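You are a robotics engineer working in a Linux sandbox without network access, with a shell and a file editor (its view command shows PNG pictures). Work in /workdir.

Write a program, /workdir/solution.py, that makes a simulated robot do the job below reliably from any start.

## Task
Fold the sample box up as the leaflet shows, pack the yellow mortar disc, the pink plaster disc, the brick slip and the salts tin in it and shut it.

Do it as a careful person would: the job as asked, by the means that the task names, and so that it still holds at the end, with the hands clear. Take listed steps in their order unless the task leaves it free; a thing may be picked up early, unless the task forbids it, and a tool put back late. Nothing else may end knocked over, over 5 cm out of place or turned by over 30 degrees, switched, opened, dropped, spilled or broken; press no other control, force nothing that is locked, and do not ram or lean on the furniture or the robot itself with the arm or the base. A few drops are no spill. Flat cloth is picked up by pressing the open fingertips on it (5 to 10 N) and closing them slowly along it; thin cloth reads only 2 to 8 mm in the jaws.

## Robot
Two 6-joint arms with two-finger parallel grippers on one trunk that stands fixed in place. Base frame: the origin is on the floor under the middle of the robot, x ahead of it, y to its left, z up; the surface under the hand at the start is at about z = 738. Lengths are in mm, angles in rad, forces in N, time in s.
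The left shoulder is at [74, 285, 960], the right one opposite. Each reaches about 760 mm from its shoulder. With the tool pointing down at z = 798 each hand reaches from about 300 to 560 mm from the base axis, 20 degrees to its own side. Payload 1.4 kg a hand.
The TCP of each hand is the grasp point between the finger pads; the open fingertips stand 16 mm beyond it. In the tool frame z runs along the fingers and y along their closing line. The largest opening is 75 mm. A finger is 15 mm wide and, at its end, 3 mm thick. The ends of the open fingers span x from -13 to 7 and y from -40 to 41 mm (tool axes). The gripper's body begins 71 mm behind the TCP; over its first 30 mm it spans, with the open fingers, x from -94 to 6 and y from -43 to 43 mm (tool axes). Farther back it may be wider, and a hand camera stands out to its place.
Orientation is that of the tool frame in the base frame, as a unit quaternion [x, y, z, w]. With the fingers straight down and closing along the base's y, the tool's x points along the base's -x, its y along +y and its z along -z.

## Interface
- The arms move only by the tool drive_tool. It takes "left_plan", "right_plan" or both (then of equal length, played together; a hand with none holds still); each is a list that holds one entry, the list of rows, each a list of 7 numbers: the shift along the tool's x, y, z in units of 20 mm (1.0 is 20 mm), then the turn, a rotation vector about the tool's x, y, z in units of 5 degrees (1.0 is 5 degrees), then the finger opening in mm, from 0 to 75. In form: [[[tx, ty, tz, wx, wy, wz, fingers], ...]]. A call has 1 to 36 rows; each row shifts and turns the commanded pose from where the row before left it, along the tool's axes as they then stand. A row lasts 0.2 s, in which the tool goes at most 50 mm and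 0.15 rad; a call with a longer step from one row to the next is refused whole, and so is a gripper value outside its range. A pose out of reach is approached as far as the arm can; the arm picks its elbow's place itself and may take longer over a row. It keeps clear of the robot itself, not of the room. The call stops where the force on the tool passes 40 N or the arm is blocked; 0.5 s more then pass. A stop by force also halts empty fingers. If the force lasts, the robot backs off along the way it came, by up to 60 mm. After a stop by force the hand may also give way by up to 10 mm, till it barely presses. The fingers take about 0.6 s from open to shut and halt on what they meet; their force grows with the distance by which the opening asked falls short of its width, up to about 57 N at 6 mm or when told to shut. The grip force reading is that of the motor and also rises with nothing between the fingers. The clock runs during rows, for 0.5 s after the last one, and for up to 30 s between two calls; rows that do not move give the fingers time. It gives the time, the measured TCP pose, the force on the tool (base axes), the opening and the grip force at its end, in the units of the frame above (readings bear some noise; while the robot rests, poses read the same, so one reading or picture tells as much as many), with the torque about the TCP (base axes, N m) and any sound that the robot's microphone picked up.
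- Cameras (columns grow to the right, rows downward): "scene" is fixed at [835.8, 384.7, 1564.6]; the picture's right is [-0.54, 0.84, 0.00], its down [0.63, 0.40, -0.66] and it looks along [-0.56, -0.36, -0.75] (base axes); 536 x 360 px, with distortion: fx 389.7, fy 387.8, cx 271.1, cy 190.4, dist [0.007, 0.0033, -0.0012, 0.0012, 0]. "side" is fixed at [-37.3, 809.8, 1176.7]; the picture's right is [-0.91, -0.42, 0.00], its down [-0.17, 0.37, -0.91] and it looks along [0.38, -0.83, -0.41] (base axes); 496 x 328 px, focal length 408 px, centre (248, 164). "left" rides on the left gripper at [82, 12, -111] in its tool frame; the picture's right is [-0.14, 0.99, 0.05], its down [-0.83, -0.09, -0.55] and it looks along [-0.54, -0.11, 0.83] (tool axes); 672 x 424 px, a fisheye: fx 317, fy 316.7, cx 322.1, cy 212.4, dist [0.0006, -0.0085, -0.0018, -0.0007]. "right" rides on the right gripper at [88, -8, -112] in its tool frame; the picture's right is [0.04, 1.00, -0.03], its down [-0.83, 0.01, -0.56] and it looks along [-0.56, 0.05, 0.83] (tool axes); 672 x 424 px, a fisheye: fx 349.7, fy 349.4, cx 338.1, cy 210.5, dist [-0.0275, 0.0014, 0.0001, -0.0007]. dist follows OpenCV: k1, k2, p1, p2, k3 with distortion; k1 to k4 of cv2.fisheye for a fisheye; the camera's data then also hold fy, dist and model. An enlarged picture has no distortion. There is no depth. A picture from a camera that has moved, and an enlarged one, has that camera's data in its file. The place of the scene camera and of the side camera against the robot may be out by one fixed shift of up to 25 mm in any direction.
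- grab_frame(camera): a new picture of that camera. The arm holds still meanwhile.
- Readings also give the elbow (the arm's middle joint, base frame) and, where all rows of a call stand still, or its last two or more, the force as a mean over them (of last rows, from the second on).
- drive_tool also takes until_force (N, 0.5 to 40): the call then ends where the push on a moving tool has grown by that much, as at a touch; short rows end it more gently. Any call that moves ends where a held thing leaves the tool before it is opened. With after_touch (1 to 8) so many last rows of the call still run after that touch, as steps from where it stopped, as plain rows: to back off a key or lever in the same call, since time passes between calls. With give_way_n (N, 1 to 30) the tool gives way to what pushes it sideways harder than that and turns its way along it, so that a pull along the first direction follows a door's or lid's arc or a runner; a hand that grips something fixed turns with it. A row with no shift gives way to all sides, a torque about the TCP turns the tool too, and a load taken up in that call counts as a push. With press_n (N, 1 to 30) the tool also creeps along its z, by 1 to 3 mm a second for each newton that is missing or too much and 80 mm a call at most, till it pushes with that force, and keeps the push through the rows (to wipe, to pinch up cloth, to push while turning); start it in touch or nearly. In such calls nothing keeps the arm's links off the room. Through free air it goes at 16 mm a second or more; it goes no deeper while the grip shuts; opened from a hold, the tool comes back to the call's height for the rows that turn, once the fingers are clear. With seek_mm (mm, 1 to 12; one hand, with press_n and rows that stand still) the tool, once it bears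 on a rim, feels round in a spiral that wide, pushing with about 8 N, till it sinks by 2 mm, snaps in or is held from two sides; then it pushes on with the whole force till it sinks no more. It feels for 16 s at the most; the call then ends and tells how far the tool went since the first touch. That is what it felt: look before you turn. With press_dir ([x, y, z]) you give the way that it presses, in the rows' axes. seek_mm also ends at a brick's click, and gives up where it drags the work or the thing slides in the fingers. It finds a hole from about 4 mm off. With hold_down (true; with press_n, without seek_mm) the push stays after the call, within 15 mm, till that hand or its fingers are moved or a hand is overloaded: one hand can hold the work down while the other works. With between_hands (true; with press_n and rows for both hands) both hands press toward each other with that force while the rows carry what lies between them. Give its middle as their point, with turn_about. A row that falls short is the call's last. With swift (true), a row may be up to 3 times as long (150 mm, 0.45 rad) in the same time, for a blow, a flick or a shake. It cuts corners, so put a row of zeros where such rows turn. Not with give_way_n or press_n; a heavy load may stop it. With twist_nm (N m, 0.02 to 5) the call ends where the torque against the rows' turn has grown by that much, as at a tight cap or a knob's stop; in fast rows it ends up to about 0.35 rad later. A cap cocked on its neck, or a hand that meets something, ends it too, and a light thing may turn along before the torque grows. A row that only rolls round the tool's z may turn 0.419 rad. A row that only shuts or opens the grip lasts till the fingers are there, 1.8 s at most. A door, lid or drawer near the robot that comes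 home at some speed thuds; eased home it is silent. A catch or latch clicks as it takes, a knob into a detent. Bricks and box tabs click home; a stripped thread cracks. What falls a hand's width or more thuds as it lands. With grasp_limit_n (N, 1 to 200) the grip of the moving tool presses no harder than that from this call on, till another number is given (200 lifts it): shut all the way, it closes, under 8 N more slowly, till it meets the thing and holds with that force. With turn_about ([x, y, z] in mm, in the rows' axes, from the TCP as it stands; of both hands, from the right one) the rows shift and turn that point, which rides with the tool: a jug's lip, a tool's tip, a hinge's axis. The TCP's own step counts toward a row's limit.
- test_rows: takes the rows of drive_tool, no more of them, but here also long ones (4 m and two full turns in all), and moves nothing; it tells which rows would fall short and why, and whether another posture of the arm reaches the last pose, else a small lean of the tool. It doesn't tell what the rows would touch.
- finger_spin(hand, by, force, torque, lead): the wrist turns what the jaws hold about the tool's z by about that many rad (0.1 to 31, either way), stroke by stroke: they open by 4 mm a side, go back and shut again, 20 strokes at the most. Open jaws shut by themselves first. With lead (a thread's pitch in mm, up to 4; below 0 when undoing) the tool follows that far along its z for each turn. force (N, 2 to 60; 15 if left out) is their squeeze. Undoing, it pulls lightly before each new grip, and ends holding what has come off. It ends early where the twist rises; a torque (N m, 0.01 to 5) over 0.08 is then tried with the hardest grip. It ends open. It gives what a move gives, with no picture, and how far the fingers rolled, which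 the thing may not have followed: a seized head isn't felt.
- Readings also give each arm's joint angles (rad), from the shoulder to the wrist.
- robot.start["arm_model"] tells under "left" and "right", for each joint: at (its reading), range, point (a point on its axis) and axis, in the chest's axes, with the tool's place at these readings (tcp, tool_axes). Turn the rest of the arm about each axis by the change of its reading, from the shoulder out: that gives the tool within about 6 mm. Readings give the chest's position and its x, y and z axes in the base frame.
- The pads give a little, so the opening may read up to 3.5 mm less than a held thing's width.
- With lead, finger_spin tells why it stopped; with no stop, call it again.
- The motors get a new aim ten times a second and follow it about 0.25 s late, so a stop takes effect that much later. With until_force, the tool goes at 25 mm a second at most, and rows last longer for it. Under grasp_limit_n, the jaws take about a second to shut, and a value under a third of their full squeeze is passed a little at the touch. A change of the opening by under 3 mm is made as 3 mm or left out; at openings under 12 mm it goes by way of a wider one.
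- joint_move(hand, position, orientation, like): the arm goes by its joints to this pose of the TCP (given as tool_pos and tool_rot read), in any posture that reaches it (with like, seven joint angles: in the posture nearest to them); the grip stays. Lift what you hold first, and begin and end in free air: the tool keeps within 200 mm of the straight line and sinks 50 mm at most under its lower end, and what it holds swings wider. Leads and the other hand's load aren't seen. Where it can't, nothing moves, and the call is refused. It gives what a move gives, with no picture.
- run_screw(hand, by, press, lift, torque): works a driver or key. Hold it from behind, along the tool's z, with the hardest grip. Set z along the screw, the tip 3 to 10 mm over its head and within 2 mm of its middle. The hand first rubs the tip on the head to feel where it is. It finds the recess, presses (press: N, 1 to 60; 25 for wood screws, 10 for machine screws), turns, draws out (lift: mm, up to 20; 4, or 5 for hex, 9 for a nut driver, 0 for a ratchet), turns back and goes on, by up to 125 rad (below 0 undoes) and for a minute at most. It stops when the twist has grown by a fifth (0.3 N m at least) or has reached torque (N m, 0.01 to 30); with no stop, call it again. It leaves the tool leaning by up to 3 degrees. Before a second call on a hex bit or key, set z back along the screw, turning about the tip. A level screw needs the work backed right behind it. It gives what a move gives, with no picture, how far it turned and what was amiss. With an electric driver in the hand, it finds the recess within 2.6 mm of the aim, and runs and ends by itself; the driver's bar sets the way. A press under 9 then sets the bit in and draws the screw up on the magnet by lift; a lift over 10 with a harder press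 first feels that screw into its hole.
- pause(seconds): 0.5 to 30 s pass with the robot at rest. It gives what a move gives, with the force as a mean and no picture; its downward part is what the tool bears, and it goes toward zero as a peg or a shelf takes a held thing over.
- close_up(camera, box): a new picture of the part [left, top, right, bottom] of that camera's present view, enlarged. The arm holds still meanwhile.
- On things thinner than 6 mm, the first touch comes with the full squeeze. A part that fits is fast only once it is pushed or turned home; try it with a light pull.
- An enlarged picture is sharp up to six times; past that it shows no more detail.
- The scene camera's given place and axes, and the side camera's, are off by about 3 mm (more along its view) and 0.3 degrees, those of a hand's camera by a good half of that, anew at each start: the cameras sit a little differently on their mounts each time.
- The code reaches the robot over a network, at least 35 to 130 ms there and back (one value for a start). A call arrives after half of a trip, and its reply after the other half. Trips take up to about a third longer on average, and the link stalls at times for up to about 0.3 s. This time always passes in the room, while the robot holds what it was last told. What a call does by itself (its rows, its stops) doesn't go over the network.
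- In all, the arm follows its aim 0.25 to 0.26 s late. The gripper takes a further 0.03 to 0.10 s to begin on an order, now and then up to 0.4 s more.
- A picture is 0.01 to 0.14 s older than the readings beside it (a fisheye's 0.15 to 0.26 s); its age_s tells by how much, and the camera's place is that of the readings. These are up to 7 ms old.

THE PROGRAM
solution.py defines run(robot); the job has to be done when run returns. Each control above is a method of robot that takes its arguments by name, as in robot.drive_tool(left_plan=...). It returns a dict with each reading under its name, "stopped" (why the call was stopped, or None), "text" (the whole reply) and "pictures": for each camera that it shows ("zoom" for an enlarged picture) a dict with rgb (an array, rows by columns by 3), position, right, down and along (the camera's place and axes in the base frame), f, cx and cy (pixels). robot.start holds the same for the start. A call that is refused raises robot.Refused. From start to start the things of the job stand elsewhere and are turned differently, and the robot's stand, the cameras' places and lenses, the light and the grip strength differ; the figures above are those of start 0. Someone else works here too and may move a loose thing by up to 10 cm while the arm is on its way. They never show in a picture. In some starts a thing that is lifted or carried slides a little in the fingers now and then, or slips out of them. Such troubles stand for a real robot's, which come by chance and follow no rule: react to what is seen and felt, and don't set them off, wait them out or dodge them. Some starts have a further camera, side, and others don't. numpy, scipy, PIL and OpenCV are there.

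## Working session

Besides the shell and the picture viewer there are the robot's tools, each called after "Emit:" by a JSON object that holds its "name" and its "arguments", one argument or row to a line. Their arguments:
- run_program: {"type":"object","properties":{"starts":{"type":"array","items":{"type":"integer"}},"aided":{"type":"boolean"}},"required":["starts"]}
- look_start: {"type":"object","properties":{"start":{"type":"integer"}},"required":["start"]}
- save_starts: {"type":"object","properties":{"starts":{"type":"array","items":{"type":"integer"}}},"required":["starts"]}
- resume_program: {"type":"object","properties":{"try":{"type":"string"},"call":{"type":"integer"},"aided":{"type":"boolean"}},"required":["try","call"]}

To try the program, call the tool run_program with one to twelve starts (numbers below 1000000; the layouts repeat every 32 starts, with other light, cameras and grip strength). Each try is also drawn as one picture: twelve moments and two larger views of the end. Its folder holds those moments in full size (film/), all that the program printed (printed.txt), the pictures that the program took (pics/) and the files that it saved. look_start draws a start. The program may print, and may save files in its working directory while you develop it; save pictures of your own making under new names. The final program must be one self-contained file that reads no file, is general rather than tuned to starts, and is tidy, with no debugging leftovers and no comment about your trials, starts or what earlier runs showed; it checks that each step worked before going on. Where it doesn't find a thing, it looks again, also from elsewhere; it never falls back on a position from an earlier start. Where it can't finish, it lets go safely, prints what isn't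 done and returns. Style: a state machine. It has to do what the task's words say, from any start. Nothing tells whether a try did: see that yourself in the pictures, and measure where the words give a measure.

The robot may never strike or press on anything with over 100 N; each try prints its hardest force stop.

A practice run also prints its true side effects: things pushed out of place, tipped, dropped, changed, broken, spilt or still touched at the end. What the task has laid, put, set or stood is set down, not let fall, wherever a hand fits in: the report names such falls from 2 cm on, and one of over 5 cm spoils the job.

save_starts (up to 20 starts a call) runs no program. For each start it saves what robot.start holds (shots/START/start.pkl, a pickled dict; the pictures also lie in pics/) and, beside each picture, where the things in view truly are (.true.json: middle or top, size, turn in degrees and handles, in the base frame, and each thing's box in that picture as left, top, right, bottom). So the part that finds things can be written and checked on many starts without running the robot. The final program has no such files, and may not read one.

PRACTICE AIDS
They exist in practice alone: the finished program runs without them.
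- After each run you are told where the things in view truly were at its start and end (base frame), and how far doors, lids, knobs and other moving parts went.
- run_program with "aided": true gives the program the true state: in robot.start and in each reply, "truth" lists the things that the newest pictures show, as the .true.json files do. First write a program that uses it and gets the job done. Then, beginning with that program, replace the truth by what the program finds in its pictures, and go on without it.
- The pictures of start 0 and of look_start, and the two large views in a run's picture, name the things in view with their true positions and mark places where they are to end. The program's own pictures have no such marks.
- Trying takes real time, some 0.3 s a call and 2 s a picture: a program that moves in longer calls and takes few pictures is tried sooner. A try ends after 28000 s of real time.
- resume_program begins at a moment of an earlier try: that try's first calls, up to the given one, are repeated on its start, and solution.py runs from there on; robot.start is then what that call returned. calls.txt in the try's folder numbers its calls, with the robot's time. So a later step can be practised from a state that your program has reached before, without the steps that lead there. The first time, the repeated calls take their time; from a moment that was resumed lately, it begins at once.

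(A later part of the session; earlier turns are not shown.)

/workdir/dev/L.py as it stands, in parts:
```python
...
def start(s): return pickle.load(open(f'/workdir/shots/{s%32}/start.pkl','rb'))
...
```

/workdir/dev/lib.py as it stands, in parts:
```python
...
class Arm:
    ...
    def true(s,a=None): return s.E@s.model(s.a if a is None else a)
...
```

```bash
cd /workdir && cat dev/ops.py dev/e_close2.py dev/e_tuck.py dev/e_wings.py dev/e_over.py
```

```text
OTHER={'left':'right','right':'left'}
def sh(g,h,t,pt=(0,0,16),cams=None):
    for c in cams or (OTHER[h],): g.call('grab_frame',camera=c)
    o=g.last[h+"_opening"];g.show(f'{t} o={o} gf={g.last[h+"_grip_force"]}',[h],pt);return o
def pinch_up(g,h,C,s,lean,w,tmax=32,cams=None,N=25,d=9):
    """C: crease frame, x towards the parent. s=+1: tool y along x"""
    R=rx(lean)@tool(-90*s,0);o0=min(75,w+d+14);o=w+d
    def T(o,t,d,z=1.5): return C@at([d,0,z],ry(t)@R,(0,s*o/2,16))
    p=lambda o:(0,s*o/2,16)
    d0=o0-w-4
    g.move(**{h:[(T(o0,-2.5,d0,80),o0),(T(o0,-2.5,d0,35),o0)]},grasp_limit_n=200);g.look(h)
    g.move(**{h:[T(o0,-2.5,d0,8),T(o0,-2.5,d0),(T(o0,-2.5,d0),o0,(0,0,-5))]},pt=p(30))
    g.move(**{h:[(T(o,-2.8,d+1),o,(0,0,-5))]},pt=p(30),n0=2);sh(g,h,'touch',p(o),cams)
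    g.move(**{h:[(T(o,-2,d),o,(0,0,-N))]},pt=p(o));sh(g,h,'press',p(o),cams)
    g.move(**{h:[(T(o,t,d),0) for t in (-2,-1.5,-1,0,3,10,20,tmax)]},F=(0,0,-N),pt=p(o-15),w=4,grasp_limit_n=12);o=sh(g,h,'lift',p(52),cams)
    g.move(**{h:[(T(o,tmax,d),0,(0,0,-14)),(T(75,tmax,d),75,(0,0,-3)),(T(75,20,d,6),75)]},pt=p(60),grasp_limit_n=12)
    g.move(**{h:(T(75,0,d,8),75)},grasp_limit_n=200);sh(g,h,'open',p(75),cams);g.B=g.Tt.copy()
def press(g,h,p,R,F=20,up=90):
    p=np.array(p,float);g.move(**{h:[(at(p+[0,0,up],R),0),(at(p+[0,0,10],R),0),(at(p,R),0),(at(p,R),0,(0,0,-F))]})
def rise(g,h,z=90):
    T=g.aimed(h);p=apply(T,(0,0,16));g.move(**{h:[T,frame(p=(0,0,z-p[2]))@T]})
def ear(g,h,n,R,t0=-40,t1=135,F=1.5):
    a=g.W/2;b=g.D/2;H=g.H;sx=1 if n[-1]=='R' else -1;sy=1 if n[0]=='b' else -1
    def E(th,dz=0,F=0):
        T=links(g.P,{'sideL':90,'sideR':90,n:th})[n];return (at(apply(T,[sx*(a+H-26),sy*(b-3.5+38),-7])+[0,0,dz],R),0,T[:3,2]*F)
    g.move(**{h:[E(t0,45)]});g.look(h);g.move(**{h:E(t0)})
    g.move(**{h:[E(t,0,1) for t in range(t0+20,130,15)]+[E(t1,0,F)]},v=12,hold=5);sh(g,h,n,cams=[h])
    g.move(**{h:[E(t1),E(110),E(80),E(60),E(60,60)]});sh(g,h,'off',cams=[h]);g.B=g.Tt.copy()
def hold_side(g,h,sx,y,R,z=25):
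    a=g.W/2
    g.move(**{h:(at([sx*a,y,70],R),50)});g.look(h)
    g.move(**{h:[(at([sx*a,y,z],R),40),(at([sx*a,y,z],R),0)]},hold=2)
def let_go(g,h,z=70):
    g.move(**{h:(g.aimed(h),30)},hold=2);rise(g,h,z)
def fold(g,h,n,C,s,lean,w,end=178,Fe=10,wait=3):
    pinch_up(g,h,C,s,lean,w,cams=[h]);R=rx(lean)@tool(-90*s,0)
    o=40;f=(0,-s*o/2,16);u=10
    def W(th,on=1):
        if th<=90: q=ry(th)@[-w,0,-1.5]-[0,0,u];F=ry(th)@[4,0,2] if th<60 else [2,0,0]
        else: q=ry(th)@[u-w,0,-1.5];F=ry(th)@[0,0,3 if th<end else Fe]
        return (C@at(q,R,f),o,C[:3,:3]@F*on)
    g.move(**{h:[(C@at([-w-8,0,22],R,f),o),C@at([-w-8,0,0],R,f),C@at([-w+4,0,0],R,f)]},pt=f,v=8)
    g.move(**{h:[W(t) for t in (14,22,30,40,50,60,75,90,105,120,135,150,165,end)]},pt=f,v=8);g.call('pause',seconds=wait);sh(g,h,n,f,cams=[h])
    g.move(**{h:[W(end,0),W(140,0),W(100,0),C@at([-25,0,45],R,f),C@at([-25,0,75],R,f)]},pt=f);sh(g,h,'off',cams=[h]);g.B=g.Tt.copy()
def pinch_up(g,h,C,s,lean,w,tmax=34,cams=None,N=26,d=None):
    R=rx(lean)@tool(-90*s,0);d=d or min(11,(75-w)/2);o0=min(75,w+d+8);o=w+d
    def T(o,t,d,z=1.5): return C@at([d,0,z],ry(t)@R,(0,s*o/2,16))
    p=lambda o:(0,s*o/2,16)
    g.move(**{h:[(T(o0,-2.5,d,80),o0),(T(o0,-2.5,d,35),o0)]},grasp_limit_n=200);g.look(h)
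    g.move(**{h:[T(o0,-2.5,d,8),T(o0,-2.5,d),(T(o0,-2.5,d),o0,(0,0,-5)),(T(o0,-2.5,d),o0,(0,0,-N))]},pt=p(25));sh(g,h,'press',p(o0),cams)
    g.move(**{h:[(T(o,-2.8,d),0,(0,0,-N))]},pt=p(25),n0=3,hold=3,grasp_limit_n=16);o=sh(g,h,'shut',p(o),cams)
    g.move(**{h:[(T(o-t/6,t,d),0) for t in (-2,0,3,10,20,tmax)]},F=(0,0,-N),pt=p(o-15),w=4);o=sh(g,h,'lift',p(o-6),cams)
    g.move(**{h:[(T(o,tmax,d),0,(0,0,-14)),(T(75,tmax,d),75,(0,0,-3)),(T(75,20,d,6),75)]},pt=p(60))
    g.move(**{h:(T(75,0,d,8),75)},grasp_limit_n=200);sh(g,h,'open',p(75),cams);g.B=g.Tt.copy()
def resync(g,h):
    A=g.arm[h];T=A.T.copy();r=g.call('joint_move',hand=h,position=[float(x) for x in T[:3,3]],orientation=[float(x) for x in Rot.from_matrix(T[:3,:3]).as_quat()],like=g.last[h+'_joint angles'])
    print('resync',A.T[:3,3]-T[:3,3],[l for l in r['text'].split('\n') if not l.startswith(('left','right','chest'))]);A.sync();A.cmd=T
def arc(g,h,n,C,s,lean,w,end=178,Fe=12,wait=10):
    R=rx(lean)@tool(-90*s,0);o=75;f=(0,-s*o/2,16);u=10
    g.move(**{h:[(C@at([-w-8,0,8],R,f),o),(C@at([-w-8,0,-1],R,f),o,(0,0,-2)),(C@at([-w+1,0,-1],R,f),o,C[:3,:3]@[4,0,0])]},pt=f,v=8)
    log=[]
    for i in range(16):
        p=apply(inv(C),g.pos(h,f));c=u if p[0]<-1 else 0
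        th=np.degrees(np.arctan2(p[2]+c,-p[0]));r=np.hypot(p[2]+c,p[0]);log.append((int(th),int(r)))
        if th>end-25: break
        if not c: r=np.clip(r,w-18,w-10)
        t=th+18;q=ry(t)@[-r,0,0]-[0,0,c];F=ry(t)@[np.interp(t,[40,80],[5,0]),0,3]
        g.move(**{h:(C@at(q,R,f),o,C[:3,:3]@F)},pt=f,v=6)
    print(log)
    W=lambda t,F=0:(C@at(ry(t)@[-r,0,-1.5],R,f),o,C[:3,:3]@ry(t)@[0,0,F])
    g.move(**{h:[W(end-5,3),W(end,Fe)]},pt=f,v=8);g.call('pause',seconds=wait);sh(g,h,n,f,cams=[h])
    g.move(**{h:[W(end),W(140),W(100),C@at([-15,0,45],R,f),C@at([-15,0,75],R,f)]},pt=f);sh(g,h,'off',cams=[h]);g.B=g.Tt.copy()
def main(robot):
    g=Rig2(robot,'053:596');g.B=g.Tt.copy()
    a=g.W/2;b=g.D/2;H=g.H;f=b+H;L=f+g.D-11;w=H-7.3
    P=lambda p,l:links(g.P,{'back':p,'lid':l})['lid']
    R=rx(-45)@tool(0,10);C=['right','scene']
    Fl=lambda t,r=25,t2=None:at(apply(links(g.P,{'flap':t})['flap'],[0,L+r,0]),rx((t2 or t)-90)@tool(0,10))
    g.move([(Fl(45,110),25),Fl(28,60,38),Fl(28,25,38),(Fl(34,25,38),0)],hold=3,grasp_limit_n=20);g.move([Fl(t) for t in (45,60,80,100,120)],hold=2);sh(g,'left','flap',cams=['left']);g.move([Fl(90),Fl(65),(Fl(65),30)],hold=3);g.move(Fl(65,120));sh(g,'left','off',cams=['left'])
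    Rw=tool(-90,42);G=at([5-a,f+70,24],Rw)
    g.move([(at([5-a,f+75,110],Rw),40),(at([5-a,f+75,65],Rw),40),(G,40),(G,0)],hold=3,grasp_limit_n=20)
    g.move([at(apply(P(p,0),[5-a,f+75,30]),rx(.45*p)@Rw,(0,0,8)) for p in range(10,81,10)],v=12);sh(g,'left','up',cams=C)
    g.move([(g.aimed('left'),40)],hold=3,grasp_limit_n=200);sh(g,'left','off',cams=C)
    E=lambda p,l:at(apply(P(p,l),[10,L,-1.5]),R,(0,-5,-4))
    g.move([at([-60,f+20,220],tool(-90,10)),at([-60,L-60,220],tool(-90,20)),(at([20,L+50,200],R),0),at([10,L+45,15],R)])
    for ps in ((7,15,30),(45,60),(70,)):
        g.move([E(p,0) for p in ps],v=12)
    Q=lambda p,l,d:at(apply(P(p,l),[10,f+d,-4]),R)
    for p,l,d in ((75,0,60),(92,0,50),(92,10,80),(92,20,105),(90,8,110)):
        g.move(Q(p,l,d),v=12);sh(g,'left',(p,l),cams=C)
    G=g.aimed('right');back=lambda d:G@frame(p=(0,0,-d));Rg=rx(35)@tool(0,10)
    g.move(right=(G,24),hold=2);g.move(right=[back(60),frame(p=(0,-70,10))@back(60),(at([0,-b-60,H+20],Rg),0),at([5,-b-20,H-14],Rg),at([5,-b-4,H-14],Rg)])
    for p,l,d in ((92,35,110),(92,50,110),(92,66,110)):
        g.move(Q(p,l,d),v=12);sh(g,'left',(p,l),cams=C);g.B=g.Tt.copy()
    g.move(right=[at([0,-b-30,H-10],Rg),at([0,-b-55,H+10],Rg),at([0,-b-45,H+45],Rg)])
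    for y,z in ((-10,36),(3,30),(14,26)):
        g.move(right=at([0,-b+y,H+z],Rg,(0,3,16)),v=8);sh(g,'right',y,cams=C)
    for l,z in ((72,14),(78,5)):
        g.move(Q(92,l,110),at([0,-b+13,H+z],Rg,(0,3,16)),v=5);sh(g,'left',l,cams=C)
    g.move(right=[at([0,-b-40,H+15],Rg),at([0,-b-70,H+40],Rg)]);sh(g,'right','away',cams=C)
    g.move([Q(92,90,110),(Q(92,90,110),0,(0,0,-12))],v=6);sh(g,'left','press',cams=C)
    rise(g,'left',170);g.call('pause',seconds=5);sh(g,'left','off',cams=C)
    g.call('pause',seconds=20);sh(g,'left','off',cams=C)
def main(robot):
    g=Rig2(robot,'057:652');g.B=g.Tt.copy()
    a=g.W/2;b=g.D/2;H=g.H;f=b+H;L=f+g.D-11;w=H-7.3
    P=lambda p,l:links(g.P,{'back':p,'lid':l})['lid']
    R=rx(-45)@tool(0,10);C=['right','scene'];Rg=rx(35)@tool(0,10)
    Q=lambda p,l,d:at(apply(P(p,l),[10,f+d,-4]),R)
    for l,z,Fz in ((68,28,2),(72,22,3),(76,18,4),(80,18,5),(82,18,6)):
        g.move((Q(91,l,110),0,(0,-2,-Fz)),(at([0,-b+13,H+z],Rg),0,(0,2.5,1.5)),v=5);sh(g,'left',l,cams=C);g.show('',['right'])
    g.move(right=[at([0,-b-40,H+25],Rg),at([0,-b-70,H+40],Rg)]);sh(g,'right','away',cams=C)
    g.move([(Q(91,90,110),0,(0,-2,-6)),(Q(92,90,110),0,(0,-2,-12))],v=6);sh(g,'left','press',cams=C)
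    rise(g,'left',170);g.call('pause',seconds=5);sh(g,'left','off',cams=C)
    g.call('pause',seconds=20);sh(g,'left','off',cams=C)
def main(robot):
    g=Rig2(robot,'038:367');g.arm['left'].sync();g.B=g.Tt.copy()
    a=g.W/2;b=g.D/2;H=g.H;f=b+H;L=f+g.D-11;w=H-7.3
    rise(g,'left');g.move(at([0,220,100],tool(-30,20)))
    R=tool(0,5);'Fake' in str(robot) or resync(g,'left');'Fake' in str(robot) or resync(g,'right')
    P=at([0,-b+3.5,25],R)
    g.move(right=[(at([0,-b+3.5,75],R),40),(P,40),(P,0)],hold=2)
    M=frame(rz(-12),(25,-120,0));g.move(right=M@P,v=10,w=2);g.B=g.B@M;sh(g,'right','drag',cams=['right']);let_go(g,'right',90);sh(g,'right','off',cams=['right']);g.B=g.Tt.copy()
    R=tool(80,30,-20);g.move(right=at([0,f-10,90],R));g.look('right')
    press(g,'right',[0,f+5,1],R,22)
    fold(g,'left','wingL',frame(rz(0),(5-a,L-55,0)),1,-15,w)
    fold(g,'left','wingR',frame(rz(180),(a-5,L-55,0)),-1,15,w)
    fold(g,'left','flap',frame(rz(-90),(0,L,0)),-1,10,w+1,wait=20)
def over(g,h,n,C,R,r=38,Fe=12):
    W=lambda t,F=0:(C@at(ry(t)@[-r,0,-4],R),0,C[:3,:3]@ry(t)@[0,0,F])
    g.move(**{h:[(C@at([-42,0,70],R),0),C@at([-42,0,28],R),W(70,1)]})
    for i in range(12):
        p=apply(inv(C),g.pos(h));th=np.degrees(np.arctan2(p[2],-p[0]));print((int(th),int(np.hypot(p[0],p[2]))),end='')
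        if th>150: break
        g.move(**{h:W(th+22,np.interp(th,[60,150],[2,4]))},v=8)
    g.move(**{h:W(178,Fe)},v=8);g.call('pause',seconds=10);sh(g,h,n,cams=[h])
    g.move(**{h:[W(178),W(140),W(100),C@at([-15,0,45],R),C@at([-15,0,75],R)]});sh(g,h,'off',cams=[h]);g.B=g.Tt.copy()
def handle(g,dx=0):
    b=g.D/2;P=at([0,-b+3,28],tool(0,10))
    g.move(right=[(at([0,-b+3,90],tool(0,10)),40),(P,40),(P,0)],hold=2)
    if dx: g.move(right=frame(p=(dx,0,0))@P,v=10);sh(g,'right','drag',cams=['scene']);g.B=g.Tt.copy()
def main(robot):
    g=Rig2(robot,'045:493');g.B=g.Tt.copy()
    a=g.W/2;b=g.D/2;H=g.H;f=b+H;L=f+g.D-11;w=H-7.3
    rise(g,'left',110);rise(g,'right',90);handle(g,-45);let_go(g,'right',90)
    press(g,'right',(0,f-25,1.5),tool(90,41))
    over(g,'left','wingR',frame(rz(180),(a-5,L-55,0)),rx(22)@tool(90,0))
    rise(g,'right',90);rise(g,'left',110);handle(g,40)
    R=ry(0)@tool(-90,42);P=lambda p,l:links(g.P,{'back':p,'lid':l})['lid']
    G=at([5-a,L-75,22],R);U=at([5-a,L-70,65],R)
    g.move([(at([5-a,L-70,85],R),40),(U,40),(G,40),(G,0)],hold=2)
    g.move([P(p,l)@G for p,l in ((5,10),(12,30),(15,50))],v=10)
    g.move([(g.aimed('left'),40)],hold=3);sh(g,'left','off',cams=['left','scene'])
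    R=tool(-50,35)
    g.move([at([-60,L-100,160],tool(-90,20)),(at([20,L+40,140],R),0),at([20,L+30,15],R),at([20,L-15,20],R)])
    for p,l in ((8,25),(25,35),(45,40),(65,40),(85,45)):
        g.move(at(apply(P(p,l),[20,L-35,-5]),R),v=12);sh(g,'left',(p,l),cams=['right','scene'])
    let_go(g,'right',70);g.move(right=at([0,-b-90,110],tool(40,25)))
    for p,l in ((87,60),(87,70),(88,80),(89,86)):
        g.move(at(apply(P(p,l),[20,L-45,-3]),tool(-55,40)),v=12);sh(g,'left',(p,l),cams=['right','scene'])
```

```bash
cd /workdir && cat dev/L.py dev/fake.py dev/x_survey.py dev/mont.py; ls; ls runs | tail -20; cat dev/base.py
```

```text
import glob,pickle,json,time,sys,os
os.environ['OMP_NUM_THREADS']='1'
for _f in sorted(glob.glob('/workdir/src/*.py')): exec(compile(open(_f).read(),_f,'exec'))
np.set_printoptions(precision=1,suppress=True,linewidth=220)
def make(cls,d): o=cls.__new__(cls);o.__dict__.update(d);return o
def start(s): return pickle.load(open(f'/workdir/shots/{s%32}/start.pkl','rb'))
def truth0(s): return {t['name']:t for f in glob.glob(f'/workdir/shots/{s%32}/pics/*.true.json') for t in json.load(open(f))['things']}
def survey(s):
    T,V=pickle.load(open(f'runs/060_start{s}/survey.pkl','rb'));arms={h:Arm(h,start(s)) for h in HANDS}
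    V=[make(View,{**v,'arm':arms[v['arm']]}) for v in V]
    b=spot_blank(V,[USUAL_SIZE*k for k in (.93,1,1.07)],range(-90,91,4));q=adjust(b,arms,V,(40,40,30,30,20,20,12,12,8,5,3,3))
    return T,arms,V,b,q
def tile(I,n,name='dev/m.png'):
    I=list(I)+[I[0]*0]*(-len(I)%n);cv2.imwrite(name,np.vstack([np.hstack(I[i:i+n]) for i in range(0,len(I),n)])[...,::-1])
def remask(v):
    X,r=arm_balls(v.arm.root,v.arm.joints(v.state),75.);X=apply(inv(v.pose()),X)
    for p,u,r in zip(X,v.project(X),1.3*r+2):
        if p[2]>.3*norm(p) and norm(p)>2.5*r: cv2.circle(v.blocked,tuple(int(a) for a in u),int(v.lens['f']*r/norm(p)),1,-1)
def mosaic(V,b,tb=None,S={},c=2.6):
    import warnings;warnings.simplefilter('ignore')
    G=level_grid(np.arange(950,50,-c),np.arange(720,-640,-c),b.pose[2,3]);C,K=map(np.array,zip(*[v.plan(G) for v in V]));C[~K]=np.nan
    im=np.nan_to_num(np.exp(np.nanmedian(C,0))-8).clip(0,255).astype(np.uint8)
    if tb: im[abs(tb.inside(G))<2]=(0,255,0);im[abs(tb.room(G)-3)<2]=(255,0,0)
    for n,s in S.items(): G[...,2]=s.pose[2,3]-5;im[abs(s.distance(G)-6)<1.5]={'y':(255,255,0),'p':(255,0,255),'b':(255,0,0),'s':(0,255,255)}[n[0]]
    return im
import sys,pickle,json,glob,runpy,numpy as np
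M=runpy.run_path('/workdir/solution.py')
class Fake:
    class Refused(Exception): pass
    def __init__(s,n):
        s.start=pickle.load(open(f'/workdir/shots/{n}/start.pkl','rb'));s.start['truth']=[t for f in glob.glob(f'/workdir/shots/{n}/**/*.true.json',recursive=True) for t in json.load(open(f))['things']];s.st=dict(s.start)
        s.cmd={h:M['chain'](M['ROOT'][h],M['motor_angles'](h,s.st[h+'_joint angles']))[6] for h in M['HANDS']}
    def drive_tool(s,**kw):
        for h in s.cmd:
            for r in kw.get(h+'_plan',[[]])[0]:
                assert np.linalg.norm(r[:3])*20<=50 and np.linalg.norm(r[3:6])*5<=8.59 and 0<=r[6]<=75,r
                s.cmd[h]=s.cmd[h]@M['rigid'](np.array(r[:6])*[20,20,20,5,5,5]);s.st[h+'_opening']=r[6]
            q=M['solve'](M['ROOT'][h],s.cmd[h])[0];k=1 if h=='right' else -1
            s.st[h+'_tool_pos']=list(s.cmd[h][:3,3]);s.st[h+'_joint angles']=np.radians([k*q[0],q[1],0,q[2]+90,q[3],90-k*q[4],k*q[5]])
        return dict(s.st)
    def pause(s,**kw): return dict(s.st)
    grab_frame=pause
import os;os.chdir('/tmp')
for n in sys.argv[1:]: M['run'](Fake(n))
import pickle
def run(robot):
    g=Bench(robot);V=[];truth={t['name']:t for t in robot.start.get('truth',[])}
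    def call(name,**kw):
        r=Rig.call(g,name,**kw);truth.update({t['name']:t for t in r.get('truth',[])});return r
    g.call=call
    try:
        for h in sorted(HANDS,key=lambda h:-SIDE[h]*g.arms[h].pose()[1,3]): g.travel(h,rest_pose(h),75)
        for x,y,z,az,tilt,roll in ((300,250,980,0,0,0),(330,230,1000,-5,28,0),(330,230,980,0,10,-80),(330,230,980,0,10,80),(240,140,950,-20,-8,0)):
            for h in HANDS: s=SIDE[h];g.travel(h,at((x,s*y,z),tool(s*az,tilt,s*roll)))
            V+=g.look()
    except Trouble as e: print(e)
    pickle.dump((truth,[{**v.__dict__,'arm':v.arm.hand} for v in V]),open('survey.pkl','wb'));print(len(V))
import sys
from PIL import Image
# usage: mont.py out cols scale files...
out,cols,sc=sys.argv[1],int(sys.argv[2]),float(sys.argv[3])
ims=[Image.open(f).convert('RGB') for f in sys.argv[4:]]
ims=[i.resize((int(i.width*sc),int(i.height*sc)),Image.LANCZOS) for i in ims]
w=max(i.width for i in ims);h=max(i.height for i in ims)
W=Image.new('RGB',(w*cols,h*((len(ims)+cols-1)//cols)))
for k,i in enumerate(ims): W.paste(i,(w*(k%cols),h*(k//cols)))
W.save(out)
dev
pics
runs
shots
solution.py
src
start0
048_start0
049_start0
050_start0
051_start0
052_start0
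053_start0
054_start0
055_start0
056_start0
057_start0
058_start0
059_start12
059_start20
059_start23
060_start1
060_start10
060_start14
060_start19
060_start3
060_start5
import pickle, time, os
import numpy as np, cv2
from scipy.spatial.transform import Rotation as Rot

def rx(a): return Rot.from_rotvec([np.radians(a),0,0]).as_matrix()
def ry(a): return Rot.from_rotvec([0,np.radians(a),0]).as_matrix()
def rz(a): return Rot.from_rotvec([0,0,np.radians(a)]).as_matrix()
def unit(v): v=np.asarray(v,float); return v/np.linalg.norm(v)
def rotvec(R): return Rot.from_matrix(R).as_rotvec()
def rotmat(v): return Rot.from_rotvec(v).as_matrix()
DOWN=np.diag([-1.,1,-1])
T0=np.array([[0,0,1.],[0,1,0],[-1,0,0]])
BASE={'left':np.array([60.,300,960]),'right':np.array([60.,-300,960])}
LO=np.array([-2.58,-1.536,0.035-np.pi/2,-1.536,-1.536,-2.059]);HI=np.array([2.58,2.059,3.054-np.pi/2,1.536,1.536,2.059])
def canon(side,q):
    s=1 if side=='right' else -1
    return np.array([s*q[0],q[1],q[3]-np.pi/2,q[4],-s*(q[5]-np.pi/2),s*q[6]])
def fk(side,a,links=False):
    d=np.degrees(a);R=rz(d[0]);p=BASE[side]+R@[20,0,0];L=[p]
    R=R@ry(d[1]);p=p+R@[0,0,264];L.append(p)
    R=R@ry(d[2]);p=p+R@[245,0,60];L.append(p)
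    R=R@ry(d[3]);p=p+R@[74,0,0];L.append(p)
    R=R@rz(d[4])@rx(d[5]);p=p+R@[166.3,0,-44]
    return (p,R@T0,L) if links else (p,R@T0)
def ik(side,p,R):
    """joint angles and margin (rad, <0 when out of reach)"""
    w=p-R@[44,0,166.3]-BASE[side];a1=np.arctan2(w[1],w[0])
    c,s=np.cos(a1),np.sin(a1)
    M=np.array([[c,s,0],[-s,c,0],[0,0,1]])@R@T0.T
    a5=np.arcsin(np.clip(M[1,0],-1,1));ph=np.arctan2(-M[2,0],M[0,0]);a6=np.arctan2(-M[1,2],M[1,1])
    if ph<-2: ph+=2*np.pi
    r=np.hypot(w[0],w[1])-20-74*np.cos(ph);z=w[2]+74*np.sin(ph)
    l1,l2=264,np.hypot(245,60);d=np.hypot(r,z)
    ce=(d*d-l1*l1-l2*l2)/(2*l1*l2);e=np.arccos(np.clip(ce,-1,1))
    a2=np.arctan2(r,z)-np.arctan2(l2*np.sin(e),l1+l2*np.cos(e));a3=e-np.arctan2(245,60)
    a=np.array([a1,a2,a3,ph-a2-a3,a5,a6])
    m=min((a-LO).min(),(HI-a).min(),(l1+l2-d)/100)
    return a,m
def project(p,X):
    X=np.asarray(X,float)
    R=np.array([p['right'],p['down'],p['along']]); c=(X-np.array(p['position']))@R.T
    fx=p['f'];fy=p.get('fy',fx); m=p.get('model')
    if m=='fisheye':
        r=np.hypot(c[...,0],c[...,1]);th=np.arctan2(r,c[...,2]);k=p['dist']
        td=th*(1+k[0]*th**2+k[1]*th**4+k[2]*th**6+k[3]*th**8); s=td/np.maximum(r,1e-9)
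        x=c[...,0]*s;y=c[...,1]*s
    else:
        z=np.maximum(c[...,2],1e-6);x=c[...,0]/z;y=c[...,1]/z
        if m=='radial':
            k1,k2,p1,p2,k3=p['dist'];r2=x*x+y*y;g=1+k1*r2+k2*r2**2+k3*r2**3
            x,y=x*g+2*p1*x*y+p2*(r2+2*x*x),y*g+p1*(r2+2*y*y)+2*p2*x*y
    return np.stack([fx*x+p['cx'],fy*y+p['cy']],-1)

class Rig:
    def __init__(s,robot):
        s.r=robot;s.last=robot.start;s.log=[]
        s.cmd={h:s.pose(h) for h in BASE};s.grip={h:float(min(75,max(0,s.last[h+'_opening']))) for h in BASE}
        s.cams=dict(robot.start['pictures'])
    def pose(s,h): return np.array(s.last[h+'_tool_pos']),Rot.from_quat(s.last[h+'_tool_rot']).as_matrix()
    def zoom(s,cam,X,size):
        if cam not in s.cams: s.cams[cam]=s.r.grab_frame(camera=cam)['pictures'][cam]
        p=s.cams[cam];u,v=project(p,X);d=np.dot(np.array(X)-p['position'],p['along']);h=size/2*p['f']/d
        H,W=p['rgb'].shape[:2]
        return s.r.close_up(camera=cam,box=[int(max(0,u-1.5*h)),int(max(0,v-h)),int(min(W,u+1.5*h)),int(min(H,v+h))])
    def rows(s,start,poses):
        p,R=start;out=[]
        for q,S,g in poses:
            out.append([*(R.T@(q-p)/20),*(np.degrees(rotvec(R.T@S))/5),g]);p,R=q,S
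        return [[float(x) for x in r] for r in out]
    def go(s,h,p,R=None,g=None,v=30,w=0.12,hold=0,frm=None,**kw):
        p0,R0=frm or s.cmd[h];p=np.array(p,float);R=R0 if R is None else R;g=s.grip[h] if g is None else g
        rv=rotvec(R0.T@R);n=int(max(1,np.ceil(np.linalg.norm(p-p0)/v),np.ceil(np.linalg.norm(rv)/w)))
        P=[(p0+(p-p0)*i/n,R0@rotmat(rv*i/n),g) for i in range(1,n+1)]+[(p,R,g)]*hold
        rows=s.rows((p0,R0),P)
        for i in range(0,len(rows),36):
            s.last=s.r.drive_tool(**{h+'_plan':[rows[i:i+36]]},**kw)
            if s.last['stopped']: print('STOPPED',s.last['stopped']);break
        s.cmd[h]=(p,R);s.grip[h]=g
        q,S=s.pose(h)
        print(h,'t',s.last['clock'],'goal',p.round(1),'err',(q-p).round(1),np.degrees(rotvec(S@R.T)).round(1),'F',s.last[h+'_wrist_force'],'o',s.last[h+'_opening'])
        return s.last
```

```bash
cd /workdir && ls runs/058_start0 runs/060_start1; cat dev/e.py dev/e1.py dev/e2.py dev/e3.py | head -90; python3 - <<'E'
import pickle
s=pickle.load(open('/workdir/shots/0/start.pkl','rb'));print(s.keys())
import json,glob
for f in glob.glob('/workdir/shots/0/pics/*.true.json')[:1]:
    for t in json.load(open(f))['things']: print(t)
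E
```

```text
runs/058_start0:
calls.txt
film
film.png
pics
printed.txt
snap.pkl
solution.py

runs/060_start1:
calls.txt
film
film.png
pics
printed.txt
solution.py
survey.pkl
def main(robot):
    g=Rig2(robot,'057:652');g.B=g.Tt.copy()
    a=g.W/2;b=g.D/2;H=g.H;f=b+H;L=f+g.D-11;w=H-7.3
    P=lambda p,l:links(g.P,{'back':p,'lid':l})['lid']
    R=rx(-45)@tool(0,10);C=['right','scene'];Rg=rx(35)@tool(0,10)
    Q=lambda p,l,d:at(apply(P(p,l),[10,f+d,-4]),R)
    for l,z,Fz in ((68,28,2),(72,22,3),(76,18,4),(80,18,5),(82,18,6)):
        g.move((Q(91,l,110),0,(0,-2,-Fz)),(at([0,-b+13,H+z],Rg),0,(0,2.5,1.5)),v=5);sh(g,'left',l,cams=C);g.show('',['right'])
    g.move(right=[at([0,-b-40,H+25],Rg),at([0,-b-70,H+40],Rg)]);sh(g,'right','away',cams=C)
    g.move([(Q(91,90,110),0,(0,-2,-6)),(Q(92,90,110),0,(0,-2,-12))],v=6);sh(g,'left','press',cams=C)
    rise(g,'left',170);g.call('pause',seconds=5);sh(g,'left','off',cams=C)
    g.call('pause',seconds=20);sh(g,'left','off',cams=C)
def run(robot):
    print(os.getcwd(), os.listdir('.'))
    g=Rig(robot)
    for h in BASE:
        a=canon(h,robot.start[h+'_joint angles']);p,R=fk(h,a);print(p,g.pose(h)[0],ik(h,*g.pose(h)),a)
    P=np.array([430,420,820.])
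    g.go('left',P,DOWN)
    g.go('left',P,DOWN,hold=2)
    g.go('left',P,DOWN,hold=2)
    g.go('left',P+[0,0,1],DOWN)
    g.go('left',P+[0,0,2],DOWN)
    g.go('left',P+[0,0,3],DOWN)
    g.go('left',P+[0,0,4],DOWN)
    g.go('left',P+[0,0,10],DOWN)
    g.go('left',P,DOWN)
    for yaw,o in ((-18,75),(-18,0),(72,0),(72,75),(-108,75),(-108,0)):
        g.go('left',P,rz(yaw)@DOWN,o,hold=4)
        g.zoom('side',P+[0,0,100],300)
        g.zoom('side',P+[0,0,25],120)
def run(robot):
    g=Rig(robot)
    b=[t for t in robot.start['truth'] if t['name']=='sample box'][0]
    c=np.array(b['centre']);R=rz(b['yaw'])
    out={'b':b,'z':[],'h':[]}
    def snap(h):
        robot.pause(seconds=0.5)
        r=robot.grab_frame(camera=h);out['h'].append((h,r['pictures'][h],dict(g.last)))
    for p,S in (([380,200,900],DOWN),([380,200,830],DOWN),([480,200,850],ry(-20)@DOWN),([400,100,850],rx(-35)@DOWN),([400,200,850],rz(-90)@DOWN),([400,150,850],rz(-60)@ry(-35)@DOWN),([350,250,850],rz(60)@DOWN)):
        g.go('left',p,S);snap('left')
    g.go('left',[150,620,1000],rz(60)@DOWN)
    for p,S in (([380,50,900],DOWN),([380,100,830],rz(45)@DOWN),([400,100,850],rz(60)@ry(-30)@DOWN),([400,100,850],rx(35)@DOWN),([400,100,850],rz(90)@DOWN)):
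        g.go('right',p,S);snap('right')
    g.go('right',[300,-500,950],rz(-30)@DOWN)
    for cam in ('scene',):
      for y in (-130,0,130,300):
        for x in (-80,80):
            out['z'].append(g.zoom(cam,c+R@[x,y,0],230)['pictures']['zoom'])
    pickle.dump(out,open('out.pkl','wb'))
def run(robot):
    g=Rig(robot);rng=np.random.default_rng(0);L=[]
    import io,contextlib
    for h,c in (('left',[400,250,900]),('right',[380,-250,900])):
        a0=ik(h,np.array(c),ry(-25)@DOWN)[0];a=a0.copy();prev=ik(h,*g.cmd[h])[0]
        for i in range(60):
            if i%6==0: a=a0+rng.uniform(-1,1,6)*[.3,.12,.12,.3,.4,.6]
            else: a=a+np.radians(rng.uniform(-1,1,6))*(3 if i%6<3 else .8)
            with contextlib.redirect_stdout(io.StringIO()): g.go(h,*fk(h,a),v=20,hold=1)
            L.append((h,prev.copy(),a.copy(),ik(h,*g.pose(h))[0],canon(h,g.last[h+'_joint angles']),g.last[h+'_wrist_force'],g.last[h+'_torque']));prev=a.copy()
    pickle.dump(L,open('out.pkl','wb'))
dict_keys(['stopped', 'text', 'clock', 'left_tool_pos', 'left_tool_rot', 'left_wrist_force', 'left_torque', 'left_opening', 'left_grip_force', 'left_joint angles', 'left_elbow', 'right_tool_pos', 'right_tool_rot', 'right_wrist_force', 'right_torque', 'right_opening', 'right_grip_force', 'right_joint angles', 'right_elbow', 'chest position', 'chest axes', 'pictures', 'arm_model'])
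{'name': 'sample box', 'centre': [411.0, 42.0, 740.0], 'size': [194.0, 178.0, 3.0], 'yaw': 15.0, 'tilt': 0, 'foot_top_z': [738.0, 741.0], 'box': [159, 160, 257, 198]}
{'name': 'yellow mortar disc', 'centre': [455.0, -254.0, 747.0], 'size': [46.0, 46.0, 17.0], 'yaw': 60.0, 'tilt': 0, 'foot_top_z': [738.0, 755.0], 'box': [239, 129, 254, 139]}
{'name': 'sample box inside', 'top': [411.0, 44.0, 741.0], 'size': [168.0, 141.0], 'yaw': 15.0}
{'name': 'pink plaster disc', 'centre': [247.0, -174.0, 747.0], 'size': [46.0, 46.0, 17.0], 'yaw': -177.0, 'tilt': 0, 'foot_top_z': [738.0, 755.0], 'box': [296, 148, 303, 160]}
{'name': 'brick slip', 'centre': [371.0, -262.0, 747.0], 'size': [67.0, 46.0, 18.0], 'yaw': 89.0, 'tilt': 0, 'foot_top_z': [738.0, 756.0], 'box': [262, 130, 285, 144]}
{'name': 'salts tin', 'centre': [307.0, -386.0, 748.0], 'size': [48.0, 48.0, 19.0], 'yaw': 97.0, 'tilt': 0, 'foot_top_z': [738.0, 757.0]}
{'name': 'sample box left side', 'centre': [290.0, 10.0, 740.0], 'moves': 'turns', 'axis': [-0.25, 0.97, 0.0], 'pivot': [317.0, 17.0, 740.0], 'now': 0.0, 'shut_open': [90.0, 0.0], 'box': [245, 165, 279, 200]}
{'name': 'sample box left back ear', 'centre': [261.0, 122.0, 740.0], 'handles': [[266.0, 147.0, 740.0]], 'moves': 'turns', 'axis': [0.97, 0.25, 0.0], 'pivot': [267.0, 93.0, 740.0], 'now': 0.0, 'shut_open': [90.0, 0.0], 'box': [241, 198, 270, 214]}
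{'name': 'sample box left front ear', 'centre': [319.0, -101.0, 740.0], 'handles': [[336.0, -120.0, 740.0]], 'moves': 'turns', 'axis': [-0.97, -0.25, 0.0], 'pivot': [311.0, -73.0, 740.0], 'now': -0.0, 'shut_open': [90.0, 0.0], 'box': [259, 156, 280, 167]}
{'name': 'sample box back wall', 'centre': [381.0, 156.0, 740.0], 'moves': 'turns', 'axis': [0.97, 0.25, 0.0], 'pivot': [388.0, 129.0, 740.0], 'now': -0.0, 'shut_open': [90.0, 0.0], 'box': [149, 191, 245, 212]}
{'name': 'sample box front wall', 'centre': [441.0, -71.0, 740.0], 'moves': 'turns', 'axis': [-0.97, -0.25, 0.0], 'pivot': [434.0, -44.0, 740.0], 'now': -0.0, 'shut_open': [90.0, 0.0], 'box': [184, 152, 261, 165]}
{'name': 'sample box left lid wing', 'centre': [241.0, 239.0, 740.0], 'handles': [[221.0, 246.0, 740.0]], 'moves': 'turns', 'axis': [-0.25, 0.97, 0.0], 'pivot': [263.0, 241.0, 740.0], 'now': 0.0, 'shut_open': [90.0, 0.0], 'box': [219, 213, 253, 261]}
{'name': 'sample box wall top', 'centre': [449.0, -102.0, 740.0], 'moves': 'turns', 'axis': [-0.97, -0.25, 0.0], 'pivot': [448.0, -98.0, 740.0], 'now': -0.0, 'shut_open': [90.0, 0.0], 'box': [192, 151, 260, 156]}
{'name': 'sample box inner wall', 'centre': [457.0, -132.0, 740.0], 'handles': [[462.0, -151.0, 740.0]], 'moves': 'turns', 'axis': [-0.97, -0.25, 0.0], 'pivot': [450.0, -105.0, 740.0], 'now': -0.0, 'shut_open': [90.0, 0.0], 'box': [192, 144, 262, 155]}
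{'name': 'sample box lid', 'centre': [353.0, 264.0, 740.0], 'moves': 'turns', 'axis': [0.97, 0.25, 0.0], 'pivot': [374.0, 183.0, 740.0], 'now': 0.0, 'shut_open': [90.0, 0.0], 'box': [113, 204, 238, 263]}
{'name': 'sample box right side', 'centre': [533.0, 74.0, 740.0], 'moves': 'turns', 'axis': [0.25, -0.97, 0.0], 'pivot': [505.0, 67.0, 740.0], 'now': 0.0, 'shut_open': [90.0, 0.0], 'box': [136, 159, 183, 191]}
```

View /workdir/start0/pics/000_scene.png

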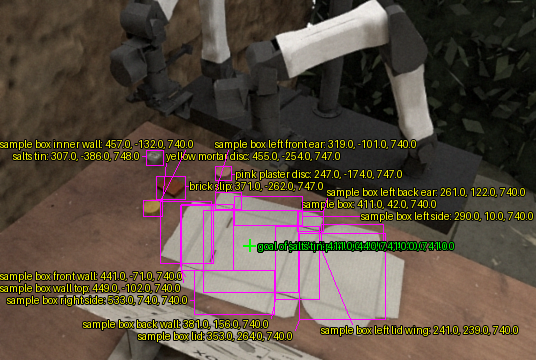

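```bash
cd /workdir && for r in 033 034 035 036 037 038; do echo "== $r"; awk '/^def main/{p=1} p' runs/${r}_start0/solution.py | grep -v '^def run' | head -32 | cut -c1-330; done
```

```text
== 033
def main(robot):
    g=Rig2(robot,'032:261');g.B=g.Tt.copy()
    a=g.W/2;b=g.D/2;H=g.H
    press(g,'left',[0,50,1],tool(-70,32,30))
    g.move(right=(at([-10,-b-H-20,110],tool(0,10)),75));g.look('right')
    R=rx(15)@tool(0,5);f=(0,-37.5,16);e=-b-2*H-4.6
    def W(ph,ro,s=0,F=(0,2,1)):
        T=links(g.P,{'front':ph,'top':ro/2,'inner':ro/2})['inner'];return (at(apply(T,[0,e,-1.5])-[0,0,s],R,f),75,F)
    g.move(right=[at([0,e-10,30],R,f),at([0,e-10,-1.5],R,f),(at([0,e-10,-1.5],R,f),75,(0,0,-5))],pt=f);sh(g,'right','down',f,cams=['right'])
    g.move(right=[(at([0,e,-1.5],R,f),75,(0,4,-4)),(at([0,e,-1.5],R,f),75,(0,12,-3))],v=4,pt=f);sh(g,'right','edge',f,cams=['right'])
    for w in ((3,6,0,(0,10,3)),(10,20,0,(0,8,1)),(20,30,0,(0,5,0)),(40,30,6,(0,3,0)),(60,25,10,(0,2,0))):
        g.move(right=W(*w),pt=f,v=6);sh(g,'right',w[:2],f,cams=['right'])
    g.move(right=[at([0,-b-70,85],R,f),at([0,-b-115,60],R,f),at([0,-b-125,100],R,f)],pt=f,v=15);sh(g,'right','rel',f,cams=['right'])
    o=44;fa=(0,o/2+1.5,16);R=rx(20)@tool(0,10)
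    g.move(right=[(at([0,-b-125,110],R,fa),o),at([0,-b-120,45],R,fa)],pt=fa)
    g.move(right=[at([0,-b-80,48],R,fa),at([0,-b-50,75],R,fa),at([0,-b-3,H+35],R,fa)],pt=fa,v=10);sh(g,'right','up',fa,cams=['right'])
    for ro in (30,60,90):
        g.move(right=[at([0,-b+3.5+36*np.sin(np.radians(t)),H+36*np.cos(np.radians(t))],R,fa) for t in (ro-15,ro)],pt=fa,v=6);sh(g,'right',ro,fa,cams=['right'])
    for z,t in ((H-15,8),(H-33,0)):
        R=rx(t)@tool(0,10)
        g.move(right=(at([0,-b+42,z],R,fa),o,(0,1,0)),pt=fa,v=6);sh(g,'right',z,fa,cams=['right'])
    for o in (30,18,0):
        g.move(right=(at([0,-b-1.5+max(o,10)/2,H-35],R),o),n0=3);sh(g,'right',o,cams=['right'])
    g.move(right=[(at([0,-b+3.5,H-35],R),40)],hold=3);rise(g,'right',110);sh(g,'right','off',cams=['right','left'])
== 034
def main(robot):
    g=Rig2(robot,'033:265');g.B=g.Tt.copy()
    a=g.W/2;b=g.D/2;H=g.H
    pinch_up(g,'right',frame(rz(90),(-8,-b-H-7,0)),1,-15,H-2.4,cams=['right'],d=10,tmax=36)
    R=rx(10)@tool(0,10);f=(0,-37.5,16)
    def W(ph,ro,s=7,F=(0,2,1)):
        T=links(g.P,{'front':ph,'top':ro/2,'inner':ro/2})['inner'];return (at(apply(T,[0,-b-2*H-4.6,-1.5])-[0,0,s],R,f),75,F)
    g.move(right=[at([0,-b-2*H-10,0],R,f),at([0,-b-2*H,-2],R,f),(at([0,-b-2*H-4,-2],R,f),75,(0,4,0))],v=4,pt=f)
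    for w in ((5,20,7,(0,4,1)),(15,32,7,(0,4,1)),(30,32),(50,30),(65,25)):
        g.move(right=W(*w),pt=f,v=6)
    sh(g,'right',w[:2],f,cams=['right'])
    g.move(right=[at([0,-b-70,85],R,f),at([0,-b-115,60],R,f),at([0,-b-125,100],R,f)],pt=f,v=15);sh(g,'right','rel',f,cams=['right'])
    o=44;fa=(0,o/2+1.5,16);R=rx(20)@tool(0,10)
    g.move(right=[(at([0,-b-125,110],R,fa),o),at([0,-b-120,45],R,fa)],pt=fa)
    g.move(right=[at([0,-b-80,48],R,fa),at([0,-b-50,75],R,fa),at([0,-b-3,H+35],R,fa)],pt=fa,v=10);sh(g,'right','up',fa,cams=['right'])
    for ro in (30,60,90):
        g.move(right=[at([0,-b+3.5+36*np.sin(np.radians(t)),H+36*np.cos(np.radians(t))],R,fa) for t in (ro-15,ro)],pt=fa,v=6);sh(g,'right',ro,fa,cams=['right'])
    for z,t in ((H-15,8),(H-33,0)):
        R=rx(t)@tool(0,10)
        g.move(right=(at([0,-b+42,z],R,fa),o,(0,1,0)),pt=fa,v=6);sh(g,'right',z,fa,cams=['right'])
    for o in (30,18,0):
        g.move(right=(at([0,-b-1.5+max(o,10)/2,H-35],R),o),n0=3);sh(g,'right',o,cams=['right'])
    g.move(right=[(at([0,-b+3.5,H-35],R),40)],hold=3);rise(g,'right',110);sh(g,'right','off',cams=['right','left'])
== 035
def main(robot):
    g=Rig2(robot,'032:261');g.B=g.Tt.copy()
    a=g.W/2;b=g.D/2;H=g.H
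    for n,sx in (('fearL',-1),('fearR',1)):
        hold_side(g,'left',sx,45,ry(-3*sx)@tool(-90,28))
        ear(g,'right',n,tool(40,24+12*sx,-20),t0=50,t1=145,F=3)
        let_go(g,'left')
    g.move(right=(at([-10,-b-H-20,110],tool(0,10)),75));g.look('right')
    press(g,'left',[0,50,1],tool(-70,32,30))
    pinch_up(g,'right',frame(rz(90),(0,-b-H-7,0)),1,-15,H-2.4,cams=['right'],d=10,tmax=36)
    R=rx(10)@tool(0,10);f=(0,-37.5,16)
    def W(ph,ro,s=7,F=(0,2,1)):
        T=links(g.P,{'front':ph,'top':ro/2,'inner':ro/2})['inner'];return (at(apply(T,[0,-b-2*H-4.6,-1.5])-[0,0,s],R,f),75,F)
    g.move(right=[at([0,-b-2*H-10,0],R,f),at([0,-b-2*H,-2],R,f),(at([0,-b-2*H-4,-2],R,f),75,(0,4,0))],v=4,pt=f)
    for w in ((5,20,7,(0,4,1)),(15,32,7,(0,4,1)),(30,32),(50,30),(65,25)):
        g.move(right=W(*w),pt=f,v=6)
    sh(g,'right',w[:2],f,cams=['right'])
    g.move(right=[at([0,-b-70,85],R,f),at([0,-b-115,60],R,f),at([0,-b-125,100],R,f)],pt=f,v=15);sh(g,'right','rel',f,cams=['right'])
    o=44;fa=(0,o/2+1.5,16);R=rx(20)@tool(0,10)
    g.move(right=[(at([0,-b-125,110],R,fa),o),at([0,-b-120,45],R,fa)],pt=fa)
    g.move(right=[at([0,-b-80,48],R,fa),at([0,-b-50,75],R,fa),at([0,-b-3,H+35],R,fa)],pt=fa,v=10);sh(g,'right','up',fa,cams=['right'])
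    for ro in (30,60,90):
        g.move(right=[at([0,-b+3.5+36*np.sin(np.radians(t)),H+36*np.cos(np.radians(t))],R,fa) for t in (ro-15,ro)],pt=fa,v=6);sh(g,'right',ro,fa,cams=['right'])
    for z,t in ((H-15,8),(H-33,0)):
        R=rx(t)@tool(0,10)
        g.move(right=(at([0,-b+42,z],R,fa),o,(0,1,0)),pt=fa,v=6);sh(g,'right',z,fa,cams=['right'])
    for o in (30,18,0):
        g.move(right=(at([0,-b-1.5+max(o,10)/2,H-35],R),o),n0=3);sh(g,'right',o,cams=['right'])
    g.move(right=[(at([0,-b+3.5,H-35],R),40)],hold=3);rise(g,'right',110);sh(g,'right','off',cams=['right','left'])
== 036
def main(robot):
    g=Rig2(robot,'035:328')
    a=g.W/2;b=g.D/2;H=g.H
    R=tool(0,10)
    for o,z,F in ((36,18,5),(32,11,6),(24,10,3),(0,10,0)):
        g.move(right=(at([0,-b-1.5+max(o,10)/2,z],R),o,(0,0,-F)),n0=3,hold=1);sh(g,'right',o,cams=['right'])
    g.move(right=[(at([0,-b+3.5,10],R),40)],hold=3);rise(g,'right',110);sh(g,'right','off',cams=['right','left'])
== 037
def main(robot):
    g=Rig2(robot,'036:340');g.B=g.Tt.copy()
    a=g.W/2;b=g.D/2;H=g.H;f=b+H;L=f+g.D-11;w=H-7.3
    rise(g,'left');g.move(at([0,200,100],tool(-30,20)))
    R=tool(0,5)
    press(g,'right',[0,-b+6,H+3],R,15,40);sh(g,'right','strip',cams=['right']);rise(g,'right',75);sh(g,'right','off',cams=['right'])
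    P=at([0,-b+3.5,25],R)
    g.move(right=[(at([0,-b+3.5,75],R),40),(P,40),(P,0)],hold=2)
    M=frame(rz(-12),(-10,-110,0));g.move(right=M@P,v=10,w=2);g.B=g.B@M;sh(g,'right','drag',cams=['right']);let_go(g,'right',90);sh(g,'right','off',cams=['right']);g.B=g.Tt.copy()
    R=tool(80,30,-20);g.move(right=at([0,f-10,90],R));g.look('right')
    press(g,'right',[0,f+5,1],R,22)
    fold(g,'left','wingL',frame(rz(0),(5-a,L-55,0)),1,-20,w)
    fold(g,'left','wingR',frame(rz(180),(a-5,L-55,0)),-1,20,w)
    fold(g,'left','flap',frame(rz(-90),(0,L,0)),-1,10,w+1,wait=20)
== 038
def main(robot):
    g=Rig2(robot,'036:336')
    a=g.W/2;b=g.D/2;H=g.H
    R=tool(0,10);P=lambda z:at([0,-b+4.5,z],R)
    for N in (12,18):
        g.move(right=[(P(10),22)],hold=2);g.move(right=(P(19),22),hold=1);sh(g,'right','open',cams=['right'])
        g.move(right=(P(19),0),hold=5,grasp_limit_n=N);sh(g,'right','shut',cams=['right'])
        for F in (15,25,33):
            g.move(right=(P(17),0,(0,0,-F)),hold=2);sh(g,'right',F,cams=['right'])
        g.move(right=(P(12),0))
        g.move(right=[(P(12),22)],hold=2);sh(g,'right','open',cams=['right'])
        if g.ang['top']>80: break
    g.move(right=[(P(12),60)],hold=2,grasp_limit_n=200);rise(g,'right',110);sh(g,'right','off',cams=['right'])
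```

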